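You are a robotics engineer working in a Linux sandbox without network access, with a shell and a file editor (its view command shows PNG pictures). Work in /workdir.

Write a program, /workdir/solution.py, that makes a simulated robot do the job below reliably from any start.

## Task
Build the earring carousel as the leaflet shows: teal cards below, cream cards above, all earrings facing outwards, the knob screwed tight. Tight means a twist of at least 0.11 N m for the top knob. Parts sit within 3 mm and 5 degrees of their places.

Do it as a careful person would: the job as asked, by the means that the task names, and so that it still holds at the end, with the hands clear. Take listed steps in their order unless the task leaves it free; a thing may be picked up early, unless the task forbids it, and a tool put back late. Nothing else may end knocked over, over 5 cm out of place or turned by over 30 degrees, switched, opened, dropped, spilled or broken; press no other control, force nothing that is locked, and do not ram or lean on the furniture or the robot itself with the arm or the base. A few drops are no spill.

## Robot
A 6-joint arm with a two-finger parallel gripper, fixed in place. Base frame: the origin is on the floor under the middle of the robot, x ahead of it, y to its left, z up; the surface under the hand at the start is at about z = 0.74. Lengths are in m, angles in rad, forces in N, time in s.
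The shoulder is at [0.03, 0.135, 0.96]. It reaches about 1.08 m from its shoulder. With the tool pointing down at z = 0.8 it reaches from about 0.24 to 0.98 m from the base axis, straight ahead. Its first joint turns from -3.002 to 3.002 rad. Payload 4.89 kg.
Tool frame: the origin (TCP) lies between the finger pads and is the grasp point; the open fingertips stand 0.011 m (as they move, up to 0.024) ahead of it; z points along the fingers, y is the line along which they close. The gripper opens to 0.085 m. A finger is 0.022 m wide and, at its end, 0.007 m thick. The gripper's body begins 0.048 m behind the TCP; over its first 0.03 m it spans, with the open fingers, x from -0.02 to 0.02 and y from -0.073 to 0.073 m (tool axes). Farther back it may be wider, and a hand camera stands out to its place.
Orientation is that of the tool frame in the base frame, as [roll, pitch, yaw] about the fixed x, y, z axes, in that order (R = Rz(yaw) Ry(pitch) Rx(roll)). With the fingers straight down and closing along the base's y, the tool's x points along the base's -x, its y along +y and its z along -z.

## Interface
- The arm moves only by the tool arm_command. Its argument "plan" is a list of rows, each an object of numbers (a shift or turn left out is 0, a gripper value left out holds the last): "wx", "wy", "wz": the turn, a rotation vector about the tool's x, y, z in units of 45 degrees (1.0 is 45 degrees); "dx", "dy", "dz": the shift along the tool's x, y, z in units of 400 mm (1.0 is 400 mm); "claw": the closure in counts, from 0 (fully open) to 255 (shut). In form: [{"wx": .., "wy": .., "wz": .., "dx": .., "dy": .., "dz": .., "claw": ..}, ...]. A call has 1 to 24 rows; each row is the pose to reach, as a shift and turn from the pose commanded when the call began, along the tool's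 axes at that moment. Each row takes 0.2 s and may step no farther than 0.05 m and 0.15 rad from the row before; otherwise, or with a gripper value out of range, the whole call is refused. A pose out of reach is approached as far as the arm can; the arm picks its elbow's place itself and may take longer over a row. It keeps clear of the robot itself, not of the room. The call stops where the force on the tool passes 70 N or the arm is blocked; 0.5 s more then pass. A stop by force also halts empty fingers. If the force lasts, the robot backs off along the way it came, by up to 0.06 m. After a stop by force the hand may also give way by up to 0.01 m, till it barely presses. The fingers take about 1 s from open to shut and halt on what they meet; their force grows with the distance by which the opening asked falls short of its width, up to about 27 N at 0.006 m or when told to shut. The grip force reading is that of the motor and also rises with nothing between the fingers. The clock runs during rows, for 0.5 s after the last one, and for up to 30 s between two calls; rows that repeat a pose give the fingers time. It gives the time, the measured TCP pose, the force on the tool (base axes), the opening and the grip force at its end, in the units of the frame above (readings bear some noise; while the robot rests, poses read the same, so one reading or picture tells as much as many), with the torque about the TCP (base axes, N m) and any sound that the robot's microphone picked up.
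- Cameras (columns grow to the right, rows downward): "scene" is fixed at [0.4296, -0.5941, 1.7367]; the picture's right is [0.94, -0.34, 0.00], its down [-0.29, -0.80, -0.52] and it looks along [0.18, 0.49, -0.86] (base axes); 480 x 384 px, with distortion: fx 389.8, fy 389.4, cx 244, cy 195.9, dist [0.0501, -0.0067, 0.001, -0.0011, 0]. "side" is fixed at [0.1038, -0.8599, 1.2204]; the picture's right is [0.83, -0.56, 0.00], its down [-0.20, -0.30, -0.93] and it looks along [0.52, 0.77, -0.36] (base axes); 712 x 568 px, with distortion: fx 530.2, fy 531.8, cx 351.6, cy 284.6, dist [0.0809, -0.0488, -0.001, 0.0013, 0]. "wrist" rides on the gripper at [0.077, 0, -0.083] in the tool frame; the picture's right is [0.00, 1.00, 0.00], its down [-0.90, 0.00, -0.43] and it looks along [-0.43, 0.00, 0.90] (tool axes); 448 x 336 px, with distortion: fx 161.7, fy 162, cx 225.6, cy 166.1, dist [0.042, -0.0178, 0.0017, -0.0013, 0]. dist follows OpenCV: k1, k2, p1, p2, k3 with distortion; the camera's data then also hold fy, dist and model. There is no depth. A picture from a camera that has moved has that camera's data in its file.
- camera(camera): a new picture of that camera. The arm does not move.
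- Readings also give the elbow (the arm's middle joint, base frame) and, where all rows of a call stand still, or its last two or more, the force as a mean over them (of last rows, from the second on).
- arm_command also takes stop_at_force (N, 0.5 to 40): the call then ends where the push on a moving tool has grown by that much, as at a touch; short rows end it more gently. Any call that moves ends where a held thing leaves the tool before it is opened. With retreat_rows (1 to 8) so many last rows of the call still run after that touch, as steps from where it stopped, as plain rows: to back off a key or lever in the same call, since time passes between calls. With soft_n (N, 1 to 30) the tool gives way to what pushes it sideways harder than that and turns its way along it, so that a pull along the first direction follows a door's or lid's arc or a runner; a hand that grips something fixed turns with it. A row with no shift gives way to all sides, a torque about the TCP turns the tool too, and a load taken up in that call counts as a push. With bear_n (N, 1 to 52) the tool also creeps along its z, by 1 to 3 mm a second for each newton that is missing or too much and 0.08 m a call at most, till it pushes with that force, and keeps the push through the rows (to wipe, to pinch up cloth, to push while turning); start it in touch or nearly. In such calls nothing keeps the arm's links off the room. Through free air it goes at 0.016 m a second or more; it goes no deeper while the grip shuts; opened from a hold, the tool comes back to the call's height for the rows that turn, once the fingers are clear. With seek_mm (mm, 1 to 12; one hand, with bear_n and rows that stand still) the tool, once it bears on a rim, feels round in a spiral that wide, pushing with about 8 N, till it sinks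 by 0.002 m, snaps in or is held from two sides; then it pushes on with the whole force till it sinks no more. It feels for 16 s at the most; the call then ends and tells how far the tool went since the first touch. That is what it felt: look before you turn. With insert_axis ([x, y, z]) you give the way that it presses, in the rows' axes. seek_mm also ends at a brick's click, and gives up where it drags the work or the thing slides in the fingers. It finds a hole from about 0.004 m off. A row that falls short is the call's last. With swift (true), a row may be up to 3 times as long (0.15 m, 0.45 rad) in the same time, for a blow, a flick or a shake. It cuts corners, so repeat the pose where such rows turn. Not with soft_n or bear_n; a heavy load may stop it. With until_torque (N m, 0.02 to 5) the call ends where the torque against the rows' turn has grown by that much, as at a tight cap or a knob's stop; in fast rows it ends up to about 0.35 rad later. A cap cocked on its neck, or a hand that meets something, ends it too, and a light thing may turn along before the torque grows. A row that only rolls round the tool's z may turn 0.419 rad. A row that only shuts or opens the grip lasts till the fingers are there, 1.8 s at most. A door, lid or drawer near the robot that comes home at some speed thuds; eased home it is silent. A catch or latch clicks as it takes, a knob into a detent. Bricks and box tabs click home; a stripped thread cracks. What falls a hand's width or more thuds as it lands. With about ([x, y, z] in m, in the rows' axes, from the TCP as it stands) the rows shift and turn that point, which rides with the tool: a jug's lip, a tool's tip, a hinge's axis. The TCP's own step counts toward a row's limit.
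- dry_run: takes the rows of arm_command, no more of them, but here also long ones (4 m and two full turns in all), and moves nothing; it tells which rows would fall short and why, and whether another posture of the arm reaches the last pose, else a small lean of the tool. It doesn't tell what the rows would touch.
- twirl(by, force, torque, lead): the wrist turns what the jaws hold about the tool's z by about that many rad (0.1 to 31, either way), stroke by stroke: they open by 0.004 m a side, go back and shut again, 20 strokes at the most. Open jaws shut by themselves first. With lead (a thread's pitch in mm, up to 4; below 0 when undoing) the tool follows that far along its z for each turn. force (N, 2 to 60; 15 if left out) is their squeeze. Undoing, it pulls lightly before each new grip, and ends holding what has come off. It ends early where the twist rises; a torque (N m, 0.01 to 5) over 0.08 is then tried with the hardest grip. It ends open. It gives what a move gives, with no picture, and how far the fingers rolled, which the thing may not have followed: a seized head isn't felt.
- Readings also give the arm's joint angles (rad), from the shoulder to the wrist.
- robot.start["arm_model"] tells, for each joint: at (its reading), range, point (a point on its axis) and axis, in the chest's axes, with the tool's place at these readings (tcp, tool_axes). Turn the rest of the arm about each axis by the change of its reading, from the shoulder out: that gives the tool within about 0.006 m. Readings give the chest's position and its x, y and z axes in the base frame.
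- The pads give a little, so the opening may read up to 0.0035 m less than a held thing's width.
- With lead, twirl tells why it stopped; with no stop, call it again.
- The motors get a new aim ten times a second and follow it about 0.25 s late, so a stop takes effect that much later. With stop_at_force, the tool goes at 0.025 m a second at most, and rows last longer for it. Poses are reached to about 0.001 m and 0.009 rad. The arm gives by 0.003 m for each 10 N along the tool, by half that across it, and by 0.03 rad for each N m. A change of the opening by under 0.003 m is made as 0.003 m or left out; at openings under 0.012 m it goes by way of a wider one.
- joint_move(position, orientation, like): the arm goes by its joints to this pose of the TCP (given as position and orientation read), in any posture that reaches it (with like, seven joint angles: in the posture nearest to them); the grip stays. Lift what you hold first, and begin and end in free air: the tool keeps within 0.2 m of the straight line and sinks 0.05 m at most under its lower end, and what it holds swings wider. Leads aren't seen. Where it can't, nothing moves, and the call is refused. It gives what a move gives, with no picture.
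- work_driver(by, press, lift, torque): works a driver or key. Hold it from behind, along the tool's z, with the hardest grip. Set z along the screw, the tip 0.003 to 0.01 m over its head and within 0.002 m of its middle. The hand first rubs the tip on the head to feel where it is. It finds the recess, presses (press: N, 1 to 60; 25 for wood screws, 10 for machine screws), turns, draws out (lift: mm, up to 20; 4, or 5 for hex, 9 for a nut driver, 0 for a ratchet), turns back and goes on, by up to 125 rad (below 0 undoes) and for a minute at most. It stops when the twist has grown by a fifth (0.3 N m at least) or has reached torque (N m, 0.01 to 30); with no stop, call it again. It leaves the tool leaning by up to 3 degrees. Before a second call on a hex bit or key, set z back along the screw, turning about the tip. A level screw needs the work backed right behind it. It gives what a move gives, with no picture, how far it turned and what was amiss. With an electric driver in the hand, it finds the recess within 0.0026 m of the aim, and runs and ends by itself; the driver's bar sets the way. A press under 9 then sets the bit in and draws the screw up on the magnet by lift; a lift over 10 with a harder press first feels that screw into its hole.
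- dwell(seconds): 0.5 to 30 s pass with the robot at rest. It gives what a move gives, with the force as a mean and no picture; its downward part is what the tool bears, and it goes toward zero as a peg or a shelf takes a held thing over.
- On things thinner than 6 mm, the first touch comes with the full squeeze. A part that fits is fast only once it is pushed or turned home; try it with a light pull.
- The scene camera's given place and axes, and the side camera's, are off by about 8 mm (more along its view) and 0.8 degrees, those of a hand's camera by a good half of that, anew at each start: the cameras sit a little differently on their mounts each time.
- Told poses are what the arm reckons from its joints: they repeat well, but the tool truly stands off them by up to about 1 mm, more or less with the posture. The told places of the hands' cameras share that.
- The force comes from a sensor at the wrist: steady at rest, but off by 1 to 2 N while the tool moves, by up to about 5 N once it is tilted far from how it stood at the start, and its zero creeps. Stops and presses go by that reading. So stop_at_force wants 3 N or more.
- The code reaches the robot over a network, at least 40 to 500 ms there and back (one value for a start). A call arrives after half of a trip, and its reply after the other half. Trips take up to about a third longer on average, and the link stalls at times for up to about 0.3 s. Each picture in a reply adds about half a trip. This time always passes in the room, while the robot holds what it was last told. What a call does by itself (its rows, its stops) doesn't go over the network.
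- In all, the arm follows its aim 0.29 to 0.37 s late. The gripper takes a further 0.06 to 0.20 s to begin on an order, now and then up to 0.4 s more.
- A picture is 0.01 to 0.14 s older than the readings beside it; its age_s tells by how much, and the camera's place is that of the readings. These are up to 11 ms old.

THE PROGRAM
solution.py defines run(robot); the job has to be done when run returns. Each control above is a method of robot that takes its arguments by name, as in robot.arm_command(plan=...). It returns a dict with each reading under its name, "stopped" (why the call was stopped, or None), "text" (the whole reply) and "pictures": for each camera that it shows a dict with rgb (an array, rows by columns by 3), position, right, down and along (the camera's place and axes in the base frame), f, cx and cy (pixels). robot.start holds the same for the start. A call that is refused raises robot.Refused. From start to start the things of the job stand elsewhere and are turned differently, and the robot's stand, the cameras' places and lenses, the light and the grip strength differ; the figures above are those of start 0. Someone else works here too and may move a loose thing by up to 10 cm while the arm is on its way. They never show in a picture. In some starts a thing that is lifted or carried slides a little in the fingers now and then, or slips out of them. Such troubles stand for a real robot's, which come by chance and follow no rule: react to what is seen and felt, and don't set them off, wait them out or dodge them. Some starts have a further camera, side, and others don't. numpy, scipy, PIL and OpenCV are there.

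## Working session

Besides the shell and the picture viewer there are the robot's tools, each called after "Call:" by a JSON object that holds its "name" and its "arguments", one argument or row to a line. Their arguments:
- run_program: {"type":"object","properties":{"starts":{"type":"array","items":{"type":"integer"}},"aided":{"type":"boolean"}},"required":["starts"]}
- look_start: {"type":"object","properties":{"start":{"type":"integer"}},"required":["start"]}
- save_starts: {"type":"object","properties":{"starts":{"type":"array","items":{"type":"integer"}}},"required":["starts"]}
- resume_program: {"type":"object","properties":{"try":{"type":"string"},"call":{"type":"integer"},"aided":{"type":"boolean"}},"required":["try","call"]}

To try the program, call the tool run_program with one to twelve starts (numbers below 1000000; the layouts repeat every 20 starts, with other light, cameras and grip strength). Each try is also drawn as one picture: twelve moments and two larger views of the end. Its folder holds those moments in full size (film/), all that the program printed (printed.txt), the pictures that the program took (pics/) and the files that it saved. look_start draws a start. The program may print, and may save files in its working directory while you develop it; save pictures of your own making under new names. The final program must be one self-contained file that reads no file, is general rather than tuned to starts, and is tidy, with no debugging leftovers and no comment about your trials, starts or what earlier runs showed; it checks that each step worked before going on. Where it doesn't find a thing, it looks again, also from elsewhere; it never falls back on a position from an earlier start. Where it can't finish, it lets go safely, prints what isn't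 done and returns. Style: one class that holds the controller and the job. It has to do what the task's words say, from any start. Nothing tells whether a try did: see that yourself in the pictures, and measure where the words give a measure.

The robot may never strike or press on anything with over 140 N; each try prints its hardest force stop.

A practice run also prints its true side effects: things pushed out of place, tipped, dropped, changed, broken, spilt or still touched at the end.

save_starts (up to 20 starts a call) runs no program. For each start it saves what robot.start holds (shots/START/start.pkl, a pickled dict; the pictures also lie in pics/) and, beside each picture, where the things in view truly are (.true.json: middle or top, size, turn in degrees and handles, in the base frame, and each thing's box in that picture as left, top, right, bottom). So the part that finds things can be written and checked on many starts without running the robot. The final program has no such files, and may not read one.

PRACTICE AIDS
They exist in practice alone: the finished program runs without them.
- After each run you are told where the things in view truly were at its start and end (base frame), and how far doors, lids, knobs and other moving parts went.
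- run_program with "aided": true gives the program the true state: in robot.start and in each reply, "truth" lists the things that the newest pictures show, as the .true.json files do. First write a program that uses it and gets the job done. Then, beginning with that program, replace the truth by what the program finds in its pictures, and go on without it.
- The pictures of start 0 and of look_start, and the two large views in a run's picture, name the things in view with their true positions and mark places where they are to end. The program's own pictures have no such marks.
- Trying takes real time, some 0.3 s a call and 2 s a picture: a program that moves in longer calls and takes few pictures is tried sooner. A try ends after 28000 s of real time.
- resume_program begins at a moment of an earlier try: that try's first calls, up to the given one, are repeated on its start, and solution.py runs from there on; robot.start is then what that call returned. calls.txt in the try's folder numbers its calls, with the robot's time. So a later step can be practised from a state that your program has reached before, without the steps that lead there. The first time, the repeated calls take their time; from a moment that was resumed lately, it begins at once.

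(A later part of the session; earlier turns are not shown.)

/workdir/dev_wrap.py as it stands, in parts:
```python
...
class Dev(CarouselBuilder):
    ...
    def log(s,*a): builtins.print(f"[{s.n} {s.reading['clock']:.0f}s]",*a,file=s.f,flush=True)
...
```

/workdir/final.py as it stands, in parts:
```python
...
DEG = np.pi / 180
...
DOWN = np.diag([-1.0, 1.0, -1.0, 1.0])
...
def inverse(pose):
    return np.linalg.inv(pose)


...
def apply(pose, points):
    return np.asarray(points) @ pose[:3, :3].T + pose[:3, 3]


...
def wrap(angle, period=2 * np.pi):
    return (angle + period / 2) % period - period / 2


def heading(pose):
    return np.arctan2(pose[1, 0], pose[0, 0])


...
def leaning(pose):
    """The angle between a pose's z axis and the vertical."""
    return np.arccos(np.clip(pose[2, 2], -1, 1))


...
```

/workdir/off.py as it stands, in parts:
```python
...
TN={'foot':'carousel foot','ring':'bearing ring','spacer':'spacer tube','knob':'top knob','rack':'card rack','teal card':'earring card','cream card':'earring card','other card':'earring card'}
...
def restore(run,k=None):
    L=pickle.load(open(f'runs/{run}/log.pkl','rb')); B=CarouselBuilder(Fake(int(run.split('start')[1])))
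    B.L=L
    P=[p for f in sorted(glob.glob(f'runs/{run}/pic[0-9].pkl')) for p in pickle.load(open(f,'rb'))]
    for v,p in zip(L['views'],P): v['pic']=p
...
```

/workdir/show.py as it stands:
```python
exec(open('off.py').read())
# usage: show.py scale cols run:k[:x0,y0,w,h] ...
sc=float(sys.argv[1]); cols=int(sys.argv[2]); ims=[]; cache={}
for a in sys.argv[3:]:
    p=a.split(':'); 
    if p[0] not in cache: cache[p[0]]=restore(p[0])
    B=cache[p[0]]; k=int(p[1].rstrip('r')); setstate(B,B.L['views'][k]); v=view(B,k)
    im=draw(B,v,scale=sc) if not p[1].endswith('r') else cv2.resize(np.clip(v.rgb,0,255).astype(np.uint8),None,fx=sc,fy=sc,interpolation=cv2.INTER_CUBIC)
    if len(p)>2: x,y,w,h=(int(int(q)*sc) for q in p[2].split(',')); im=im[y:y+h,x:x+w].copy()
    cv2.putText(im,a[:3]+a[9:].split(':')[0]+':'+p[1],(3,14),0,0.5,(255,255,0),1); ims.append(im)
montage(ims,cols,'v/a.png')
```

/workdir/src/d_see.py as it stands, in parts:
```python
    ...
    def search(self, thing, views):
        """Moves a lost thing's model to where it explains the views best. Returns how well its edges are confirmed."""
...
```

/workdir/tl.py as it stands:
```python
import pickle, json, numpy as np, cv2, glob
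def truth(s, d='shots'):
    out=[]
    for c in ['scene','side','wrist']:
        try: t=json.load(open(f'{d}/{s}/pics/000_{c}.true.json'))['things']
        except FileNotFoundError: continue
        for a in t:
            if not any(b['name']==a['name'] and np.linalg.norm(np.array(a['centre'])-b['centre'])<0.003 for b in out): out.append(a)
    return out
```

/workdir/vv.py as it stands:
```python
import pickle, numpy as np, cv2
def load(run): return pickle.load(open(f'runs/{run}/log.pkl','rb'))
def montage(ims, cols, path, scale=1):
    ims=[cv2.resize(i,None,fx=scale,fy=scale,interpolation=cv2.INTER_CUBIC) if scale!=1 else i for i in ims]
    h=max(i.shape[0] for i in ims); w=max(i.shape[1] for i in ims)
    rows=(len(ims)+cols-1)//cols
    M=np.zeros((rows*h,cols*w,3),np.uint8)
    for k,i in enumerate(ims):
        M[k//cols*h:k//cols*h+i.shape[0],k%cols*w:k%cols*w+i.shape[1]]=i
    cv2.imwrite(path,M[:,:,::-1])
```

```bash
cd /workdir && cat > t38.py <<'E'
import re,glob,sys,numpy as np
from collections import Counter
N=Counter()
for f in sorted(sum((glob.glob(f'runs/{p}_*/log.txt') for p in sys.argv[1:]),[])):
    cur=None
    for l in open(f):
        l=re.sub(' +',' ',l)
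        if 'PICK' in l: pk=l.split('PICK')[1].split('roll')[0]
        if 'ENTER' in l: cur=[]; held=l.split('held err')[1].split('yaw')[0] if 'held err' in l else ''
        elif cur is not None and 'STOP' in l and 'force' in l:
            cur.append(eval(re.search(r'(\[[-\d.]+, [-\d.]+, [-\d.]+\])',l).group(1)))
        elif cur is not None and ('entered' in l or 'PRINT' in l):
            kind=pk.split()[0]+pk.split()[1][:1]; N[kind,min(len(cur),9)]+=1
            if len(cur)>=2: print(f[5:17],pk,held,len(cur),[round((c[2]-cur[0][2])*1e3,1) for c in cur][:12],l.split(']',1)[1][:26].strip())
            cur=None
print(sorted(N.items()))
E
python3 t38.py 051 052 | cut -c1-175
```

```text
051_start121  teal card tilt 40 gyaw -90.0   [ 1.4 -0.8 0.4]  2 [0.0, 0.5] entered [-0.6 1.8] h 5.9
051_start122  cream card tilt 30 gyaw -90.0   [ 1.3 -1. 0. ]  3 [0.0, -0.1, -0.2] entered [ 0.5 -2.4] h 5.5
051_start123  knob tilt 0 gyaw 67.5   [-0.1 0.3 0.4]  4 [0.0, -0.1, 0.0, -2.8] entered [-1. 1.1] h 6.6 F
051_start124  knob tilt 0 gyaw -90.0   [-0.1 1.5 -0.7]  7 [0.0, 0.3, 0.9, 1.0, 1.0, 0.7, -2.5] entered [ 1.2 -0.6] h 5.9
051_start125  cream card tilt 30 gyaw -90.0   [ 1.6 -0.8 0.3]  2 [0.0, 0.3] entered [-0.5 3. ] h 5.7
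052_start126  teal card tilt 40 gyaw 90.0   [ 1. 0.8 -1.6]  25 [0.0, 0.3, 0.0, 0.1, -0.1, 0.0, -0.1, -2.8, 0.1, 0.2, 0.0, 0.0] PRINT Setback at teal car
052_start127  teal card tilt 40 gyaw -90.0   [-0.3 -1.7 0.1]  2 [0.0, 0.1] entered [-0.6 1.4] h 6.1
052_start127  teal card tilt 40 gyaw -90.0   [ 0.2 -1.9 0.1]  2 [0.0, 0.1] entered [-0.5 2. ] h 6.0
052_start127  cream card tilt 30 gyaw 90.0   [-0. -1. -0.]  4 [0.0, -0.1, 0.3, 0.2] entered [-0.1 1.6] h 5.9
052_start129  cream card tilt 30 gyaw 90.0   [1.2 0.1 0.2]  2 [0.0, -0.1] entered [-0.1 -0.3] h 6.1
052_start130  teal card tilt 40 gyaw -90.0   [1. 0.1 0.1]  2 [0.0, 0.1] entered [-0.4 1.2] h 6.4
052_start130  cream card tilt 30 gyaw -90.0   [ 1.2 -0.4 0.4]  2 [0.0, -0.2] entered [0.3 1. ] h 6.2 F
052_start130  cream card tilt 30 gyaw 90.0   [1.7 0.3 0.1]  2 [0.0, -0.2] entered [-0.2 1.7] h 6.1
052_start130  cream card tilt 30 gyaw 90.0   [ 1.1 0.3 -0.3]  7 [0.0, -0.1, -0.1, -0.2, -0.1, -0.2, -0.2] entered [-2.6 -0.2] h 6.7
052_start131  knob tilt 0 gyaw 45.0   [-0.4 -0.2 0.7]  4 [0.0, 0.3, -0.2, -3.2] entered [-1. 1.2] h 6.1 F
052_start131  cream card tilt 30 gyaw 90.0   [ 0.6 -0.8 0.1]  2 [0.0, 0.0] entered [-0. 1.] h 6.2 F
052_start133  large tier tilt 48 gyaw 90.0   [-0.2 0.5 -0.7]  13 [0.0, -0.2, -10.2, -10.6, 0.6, 2.7, 2.6, 0.2, -10.5, 0.7, 2.5, 1.7] entered [0.1 2.5] h 157.5
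052_start134  knob tilt 0 gyaw 0.0   [-0. 0.6 -0.7]  2 [0.0, -2.8] entered [ 0. -0.5] h 5.7
052_start134  cream card tilt 30 gyaw 90.0   [ 1.7 0.4 -0.3]  11 [0.0, -0.1, 0.2, 0.0, -0.1, -0.1, -0.1, 0.1, 0.0, -0.1, -0.2] entered [-2.9 -2. ] h 6.2
052_start135  knob tilt 0 gyaw -112.5   [ 0.2 -0.4 0. ]  10 [0.0, -0.1, 0.5, -1.1, -0.8, 1.2, 3.9, 4.6, 2.2, 1.1] entered [-3.3 1.7] h 7.0
052_start135  cream card tilt 40 gyaw 90.0   [ 2.2 0.8 -0.2]  4 [0.0, 0.0, 0.0, -0.3] entered [-0.5 1.8] h 5.8
052_start136  cream card tilt 30 gyaw 90.0   [ 1.7 -0.2 -0.5]  2 [0.0, -0.1] entered [ 0.6 -2.7] h 6.1
[(('creamc', 0), 53), (('creamc', 1), 9), (('creamc', 2), 6), (('creamc', 3), 1), (('creamc', 4), 2), (('creamc', 7), 1), (('creamc', 9), 1), (('knobt', 1), 13), (('knobt', 2)
```

```bash
cd /workdir && sed 's/  */ /g; s/the force on the tool changed by a//' runs/052_start135/log.txt | awk '/STEP 10 /,/TEXT/' | grep -E "STOP|SLIDE|hold|measure foot|entered|picked" | sed 's/yaw 0.0//; s/move//' | cut -c1-130 | head -44
```

```text
[254 484s] hold kept 45 knob v 59 45/50  [-0. 0.4 0.2 0. 0.1 0.7] err [ 0.2 -0.4 0. ]  tilt 0
[254 484s] picked w 0.0255 err [ 0.2 -0.4 0. ]  tilt 0
[257 488s] hold kept 40 knob v 60 42/50  [ 0.1 0.3 11.9 -0. -0. 0.3] err [-0.1 0. 0. ]  tilt 0
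[257 488s] measure foot v [60] True 203/219  [-0.2 0.3 0. 0. 0. 0.1] err [ 0.3 1. -0.3]  tilt 0
[258 491s] STOP [4] row 6:  [0.6145, -0.0724, 0.9698] [0.6, 0.1, -0.5] 0.0255 
[263 496s] hold kept 39 knob v 61 40/50  [ 0.1 0.4 12.1 -0. -0.1 -0.1] err [ 0.3 -0.1 -0.2]  tilt 1
[263 496s] measure foot v [61] True 202/218  [-0.4 0.3 0. 0. 0. -0.1] err [ 0.1 0.9 -0.3]  tilt 0
[264 498s] STOP [4] row 6:  [0.6147, -0.0725, 0.9697] [0.4, 0.3, -0.1] 0.0255 
[269 503s] hold CHANGED 36 knob v 62 40/50  [ 0.1 0.4 12.1 0. -0.1 0.5] err [ 0.9 -0.3 0.4]  tilt 2
[269 503s] measure foot v [62] True 201/218  [0.1 0.1 0. 0. 0. 0.1] err [ 0.6 0.7 -0.3]  tilt 0
[270 505s] STOP [4] row 6:  [0.6146, -0.0713, 0.9703] [0.5, -0.6, 0.4] 0.0255 
[275 510s] hold CHANGED 37 knob v 63 40/50  [ 0.1 0. 12.3 -0. -0.1 0.4] err [0.7 0.3 0.2]  tilt 2
[275 510s] measure foot v [63] True 199/217  [-0.3 -0. 0. 0. 0. -0. ] err [ 0.2 0.6 -0.3]  tilt 0
[276 512s] STOP [4] row 6:  [0.6137, -0.072, 0.9687] [1.4, -1.5, -1.1] 0.0255 
[278 514s] SLIDE knob world [ 0.5 -0.6 -1.8] tilt 0.0 -> 0.0 at [0.613, -0.072, 0.968] after 33.8 w 0.0255
[281 517s] hold CHANGED 37 knob v 64 40/49  [ 0.1 -0.1 11.1 -0. 0. 1.1] err [0.5 0.6 2.3]  tilt 0
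[281 517s] measure foot v [64] True 199/217  [-0.2 0.1 0. 0. 0. -0. ] err [ 0.3 0.7 -0.3]  tilt 0
[282 520s] STOP [4] row 7:  [0.614, -0.0726, 0.969] [1.0, 0.2, 1.4] 0.0255 
[284 522s] SLIDE knob world [-0.5 0.3 -1.8] tilt 0.0 -> 0.0 at [0.612, -0.073, 0.966] after 41.2 w 0.0255
[287 525s] hold CHANGED 5 knob v 65 37/49  [ 0.1 -0. 8.5 0. 0. -0. ] err [0.6 0.5 1. ]  tilt 0
[287 525s] measure foot v [65] True 205/227  [-1.8 1.3 0. 0. 0. 0.2] err [ 0.7 0.9 -0.3]  tilt 0
[288 527s] STOP [4] row 6:  [0.6123, -0.0714, 0.971] [0.2, 0.8, 1.2] 0.0255 
[293 532s] hold kept 41 knob v 66 41/48  [-0. -0.1 0.1 -0. 0.1 0.2] err [ 0.7 -0.1 1.1]  tilt 1
[293 532s] measure foot v [66] True 198/213  [-3.3 1.7 0. 0. 0. 0.2] err [ 0.2 1.3 -0.3]  tilt 0
[294 534s] STOP [4] row 6:  [0.6117, -0.0719, 0.9737] [0.3, 0.7, -0.7] 0.0255 
[299 539s] hold kept 38 knob v 67 37/47  [ 0.1 -0. 11.9 -0. 0.1 0.6] err [ 0.9 -0. 1. ]  tilt 1
[299 539s] measure foot v [67] True 196/211  [-3.2 1.5 0. 0. 0. 0. ] err [ 0.3 1.1 -0.3]  tilt 0
[300 541s] STOP [4] row 5:  [0.6101, -0.0707, 0.9744] [1.1, -0.9, 0.3] 0.0255 
[305 546s] hold kept 38 knob v 68 37/47  [ 0.1 -0. 11.9 0. 0.1 0.6] err [ 0.7 -0. 1.1]  tilt 1
[305 546s] measure foot v [68] True 196/211  [-3.2 1.3 0. 0. 0. 0.1] err [ 0.3 0.9 -0.3]  tilt 0
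[306 548s] STOP [4] row 6:  [0.6104, -0.0712, 0.972] [2.4, 0.6, -0.8] 0.0255 
[311 553s] hold kept 37 knob v 69 38/49  [ 0.1 0. 11.8 -0. -0. 0.2] err [0.5 0.7 1. ]  tilt 0
[311 553s] measure foot v [69] True 196/213  [-3.3 1.7 0. 0. 0. -0.2] err [ 0.2 0.3 -0.3]  tilt 0
[312 556s] STOP [4] row 7:  [0.6108, -0.0713, 0.9709] [1.1, -0.3, 0.9] 0.0255 
[313 558s] entered [-3.3 1.7] h 7.0 F [1.1, -0.3, 0.9]
```

```bash
cd /workdir && sed 's/  */ /g; s/the force on the tool changed by a//' runs/052_start133/log.txt | awk '/STEP 2 /,/STEP 3/' | grep -E "STOP|SLIDE|hold|entered|picked" | sed 's/yaw 0.0//; s/move//; s/large tier//' | cut -c1-130 | head -32
```

```text
[74 166s] hold CHANGED 97  v 20 15/358  [ 0.1 0.1 4.7 0. 0.2 -0.4] err [-0.2 0.5 -0.7] yaw 0.1 tilt 0
[74 166s] picked w 0.0332 err [-0.2 0.5 -0.7] yaw 0.1 tilt 0
[76 166s] SLIDE  world [-2.7 -2.7 -1.7] tilt 0.0 -> 0.0 at [0.634, -0.119, 0.986] after 6.8 w 0.0328
[77 171s] hold kept 16  v 21 14/355  [-0.2 -0.5 5.2 -0. -1.6 -4.5] err [3.4 3.7 1.2] yaw 6.6 tilt 0
[78 174s] STOP [8] row 6:  [0.6318, -0.1202, 0.9805] [1.6, 4.8, -4.2] 0.0328 
[83 178s] hold kept 17  v 22 16/356  [-0.4 -0.7 5. -0. -2. -4.2] err [2.9 3.5 0.8] yaw 6.7 tilt 0
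[84 181s] STOP [8] row 6:  [0.6321, -0.1201, 0.9803] [1.4, 3.4, -4.1] 0.0328 
[89 186s] hold kept 17  v 23 9/358  [ 0. -0.3 4.4 0. -1.1 -2.2] err [2.9 3.9 1.1] yaw 6.7 tilt 0
[90 189s] STOP [8] row 13: the force on the tool changed by [0.6329, -0.1193, 0.9703] [1.8, 4.5, -3.6] 0.0328 
[95 196s] hold kept 18  v 24 10/362  [ 0.3 0.3 4. 0. -0.6 4.8] err [3.3 3.5 0.6] yaw 6.7 tilt 0
[96 198s] STOP [8] row 13: the force on the tool changed by [0.6322, -0.1188, 0.9699] [1.4, 4.2, -2.4] 0.0328 
[101 205s] hold kept 25  v 25 15/405  [ 0.3 -0.1 -0.7 0. -0.7 8.3] err [2.4 3.3 0.5] yaw 6.8 tilt 1
[102 207s] STOP [8] row 6:  [0.6311, -0.1203, 0.9811] [1.7, 3.4, -2.6] 0.0328 
[107 212s] hold kept 24  v 26 16/406  [ 0. -0.1 -4.3 -0. 0.1 2.2] err [2.1 3.5 1.6] yaw 6.8 tilt 1
[108 215s] STOP [8] row 5:  [0.6297, -0.1226, 0.9832] [1.0, 3.0, -3.0] 0.0328 
[113 220s] hold kept 25  v 27 16/351  [-0. -0.2 6. 0. -0.2 -7.7] err [2.6 3.5 0.9] yaw 6.7 tilt 1
[114 222s] STOP [8] row 5:  [0.631, -0.1227, 0.9831] [0.7, 2.8, -2.4] 0.0328 
[119 227s] hold kept 23  v 28 9/358  [ 0.1 -0.2 4.5 -0. -0.8 -1.4] err [3.5 3.9 1.2] yaw 6.7 tilt 1
[120 230s] STOP [8] row 6:  [0.6332, -0.1208, 0.9807] [0.6, 3.8, -4.1] 0.0328 
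[125 235s] hold kept 25  v 29 12/360  [ 0.2 -0.2 6.3 -0. -0.9 7.3] err [2.6 3.1 1. ] yaw 6.7 tilt 1
[126 238s] STOP [8] row 13: the force on the tool changed by [0.6313, -0.1183, 0.97] [2.9, 3.1, -3.1] 0.0328 
[131 244s] hold kept 29  v 30 18/368  [ 0.1 -0.1 2.4 0. -0. 8.8] err [3.4 3.5 0.3] yaw 7.7 tilt 1
[132 247s] STOP [8] row 6:  [0.6303, -0.1204, 0.9812] [1.4, 2.7, -2.3] 0.0328 
[137 252s] hold kept 27  v 31 11/356  [ 0. 0.1 5.2 0. -0.6 3.8] err [2.8 3.6 0.9] yaw 7.7 tilt 1
[138 254s] STOP [8] row 5:  [0.6292, -0.1229, 0.983] [0.6, 2.6, -2.7] 0.0328 
[143 259s] hold kept 26  v 32 17/364  [ 0. -0.1 0.2 0. 0.6 0. ] err [3.3 3.7 0.5] yaw 7.7 tilt 1
[144 262s] STOP [8] row 5:  [0.6326, -0.1227, 0.9822] [1.3, 3.3, -3.2] 0.0328 
[149 267s] hold kept 24  v 33 10/358  [ 0.1 0.1 3.4 0. -0.7 4.7] err [2.5 3.9 0.9] yaw 7.9 tilt 1
[150 270s] STOP [8] row 12: the force on the tool changed by [0.6333, -0.1207, 0.9711] [0.1, 4.0, -2.9] 0.0328 
[155 276s] hold kept 28  v 34 16/357  [ 0.3 0. 4.4 0. -0.7 2.6] err [3.2 3.1 1. ] yaw 7.9 tilt 1
[157 282s] entered [0.1 2.5] h 157.5 F [1.4, 5.1, -3.2]
[157 282s] STOP [10] row 16: the force on the tool changed by [0.6343, -0.1184, 0.8059] [1.0, 4.1, -2.5] 0.0328 
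```

```bash
cd /workdir && cat off.py | head -40; python3 show.py 1.4 2 052_start133:20 052_start133:21; grep -h "hold .* large tier" runs/05[12]_*/log.txt | sed 's/  */ /g' | awk '{printf "%s ", $5; split($10,a,"/"); printf "(%s) ", a[2]}' | cut -c1-700
```

```text
import glob,pickle,time,sys
for f in sorted(glob.glob('src/*.py')): exec(compile(open(f).read() if f<'src/c' else '',f,'exec'))
exec(compile(''.join(open(f).read() for f in sorted(glob.glob('src/[c-y]_*.py'))),'cls','exec'))
from vv import montage
from tl import truth
np.set_printoptions(precision=2,suppress=True,linewidth=170)
class Fake:
    def __init__(s,start): s.start=pickle.load(open(f'shots/{start%20}/start.pkl','rb'))
    def camera(s,camera): return {'pictures':{'wrist':s.pic}}
def replay(B,e):
    B.robot.pic=e['pic']; B.tool=lambda:e['tool']; B.reading=dict(B.reading,width=e.get('width',0.085)); v=B.snap(); v.tag=e['tag']; v.e=e; return v
def draw(B,v,things=None,scale=3):
    im=cv2.resize(np.clip(v.rgb,0,255).astype(np.uint8),None,fx=scale,fy=scale,interpolation=cv2.INTER_CUBIC)
    for t in things or B.things:
        pose=inverse(B.camera(v))@t.pose
        for pts,n,mat in visible_edges(v,t.model,pose,B.in_the_way(v,t)):
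            px=project(v,apply(pose,pts)); miss,found=find_edges(v,px,n,mat,2)
            for p,m,f in zip(px,miss,found):
                cv2.circle(im,tuple(np.round((p+.5)*scale-.5).astype(int).tolist()),1,(0,255,0) if f and abs(m)<.9 else (255,0,0),-1)
    return im
TN={'foot':'carousel foot','ring':'bearing ring','spacer':'spacer tube','knob':'top knob','rack':'card rack','teal card':'earring card','cream card':'earring card','other card':'earring card'}
def err(name,pose,T):
    c=apply(pose,[0,0,SHAPES[name].height/2]); m=[t for t in T if t['name']==TN.get(name,name)]
    if not m: return None
    t=min(m,key=lambda t:np.linalg.norm(np.array(t['centre'])-c))
    e=np.r_[(c-t['centre'])*1e3, wrap(heading(pose)-t['yaw']*DEG,QUARTER)/DEG if ('tier' in name or 'card' in name or name=='rack') else 0]
    return e.round(1)
def new(name,pose=None): return SimpleNamespace(name=name,model=SHAPES[name],pose=np.eye(4) if pose is None else pose)
def restore(run,k=None):
    L=pickle.load(open(f'runs/{run}/log.pkl','rb')); B=CarouselBuilder(Fake(int(run.split('start')[1])))
    B.L=L
    P=[p for f in sorted(glob.glob(f'runs/{run}/pic[0-9].pkl')) for p in pickle.load(open(f,'rb'))]
    for v,p in zip(L['views'],P): v['pic']=p
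    if L['maps']: _,B.clutter_gap,B.clutter_top=L["maps"]
    setstate(B,L["end"] if k is None else L["views"][k]); return B
def setstate(B,e):
    B.things=[make(n,p,b) for n,p,b in e['things']]
    for t in B.things: t.base=None if t.base is None else B.things[t.base]
    B.held=None if e['held'] is None else B.things[e['held']]; B.in_hand=e['in_hand']; B.mount=e['mount']; B.table=e['table']; B.gains=e.get('gains',B.gains); B.aim=e['aim']; B.opening=e["opening"]; B.edge=e.get("edge",B.edge); B.edge_length=1.297
    for t,x in zip(B.things,e.get("extra",[])): t.lost,t.done,t.face=x; t.face=None if t.face is None else t.face.reshape(24,32,3)
245 (344) 223 (408) 163 (399) 179 (396) 198 (397) 109 (362) 81 (335) 93 (336) 133 (379) 153 (379) 109 (357) 161 (251) 255 (315) 232 (366) 161 (328) 179 (330) 59 (368) 60 (365) 92 (374) 188 (418) 254 (304) 114 (358) 103 (361) 145 (244) 159 (391) 189 (417) 143 (356) 89 (352) 97 (358) 16 (355) 17 (356) 17 (358) 18 (362) 25 (405) 24 (406) 25 (351) 23 (358) 25 (360) 29 (368) 27 (356) 26 (364) 24 (358) 28 (357) 123 (398) 84 (337) 152 (337) 199 (382) 80 (373) 88 (212) 184 (211) 81 (293) 139 (298) 
```

View /workdir/v/a.png

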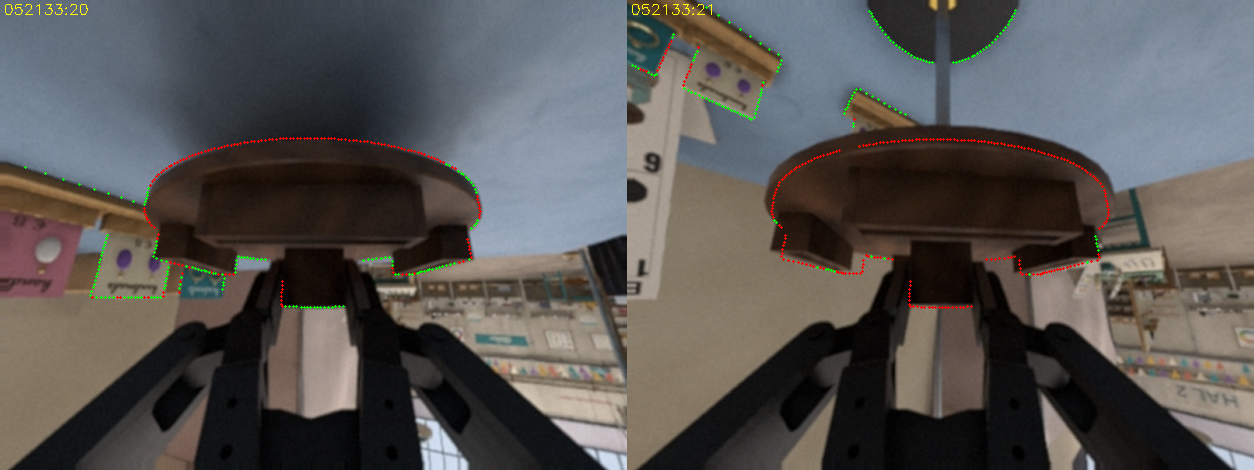

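```bash
cd /workdir && cat > t39.py <<'E'
exec(open('off.py').read())
import os
# all hold views with truth -> holdset.pkl
S=[]
for run in sorted(os.listdir('runs')):
    if run[:3]<'030' or not os.path.exists(f'runs/{run}/log.pkl') or not glob.glob(f'runs/{run}/pic0.pkl'): continue
    try: B=restore(run)
    except Exception as e: continue
    V=B.L['views']; first=None
    for k,v in enumerate(V):
        if v['held'] is None or v['tag'] not in('pick','hover_over') or 'edge' not in v: continue
        name=v['things'][v['held']][0]
        if 'card' in name: continue
        T=[a for a in v['truth'] if a['name']==TN.get(name,name)]
        if not T: continue
        a=T[0]; rel=apply(inverse(v['tool']),a['centre']); pose=v['tool']@v['in_hand']
        if v['tag']=='pick': first=(k,rel,v['in_hand'],wrap(a['yaw']*DEG-heading(v['tool']@v['in_hand'])))
        if first is None: continue
        d=(rel-first[1])*1e3; dy=wrap(a['yaw']*DEG-heading(v['tool']@first[2])-first[3])/DEG
        slid=np.abs(d).max()>1.5 or a['tilt']>2
        if slid or k<=first[0]+1:
            if slid and S and S[-1]['slid'] and S[-1]['run']==run and S[-1]['first']==first[0]: continue
            S.append(dict(run=run,k=k,first=first[0],name=name,slid=slid,v=v,a=a,in_hand=first[2],maps=None))
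            if slid: print(run,k,name,'tool tilt',round(leaning(v['tool']@DOWN)/DEG),'tool frame',d.round(1),'world',(v['tool'][:3,:3]@d).round(1),'tilt',a['tilt'],'yaw',round(dy))
pickle.dump(S,open('holdset.pkl','wb')); print(len(S))
E
python3 t39.py
```

```text
051_start124 17 ring tool tilt 40 tool frame [-0.4  0.1  2.7] world [-0.7 -1.9 -1.8] tilt 6 yaw 21
052_start133 21 large tier tool tilt 49 tool frame [ 4.5  0.3 -2.2] world [-3.4 -3.2 -1.9] tilt 0 yaw -6
052_start135 25 large tier tool tilt 40 tool frame [ 3.9 -0.1  3.4] world [-0.1  0.8 -5.2] tilt 2 yaw 0
052_start135 64 knob tool tilt 0 tool frame [-1.   0.5  2.3] world [ 0.1 -1.1 -2.3] tilt 0 yaw 3
190
```

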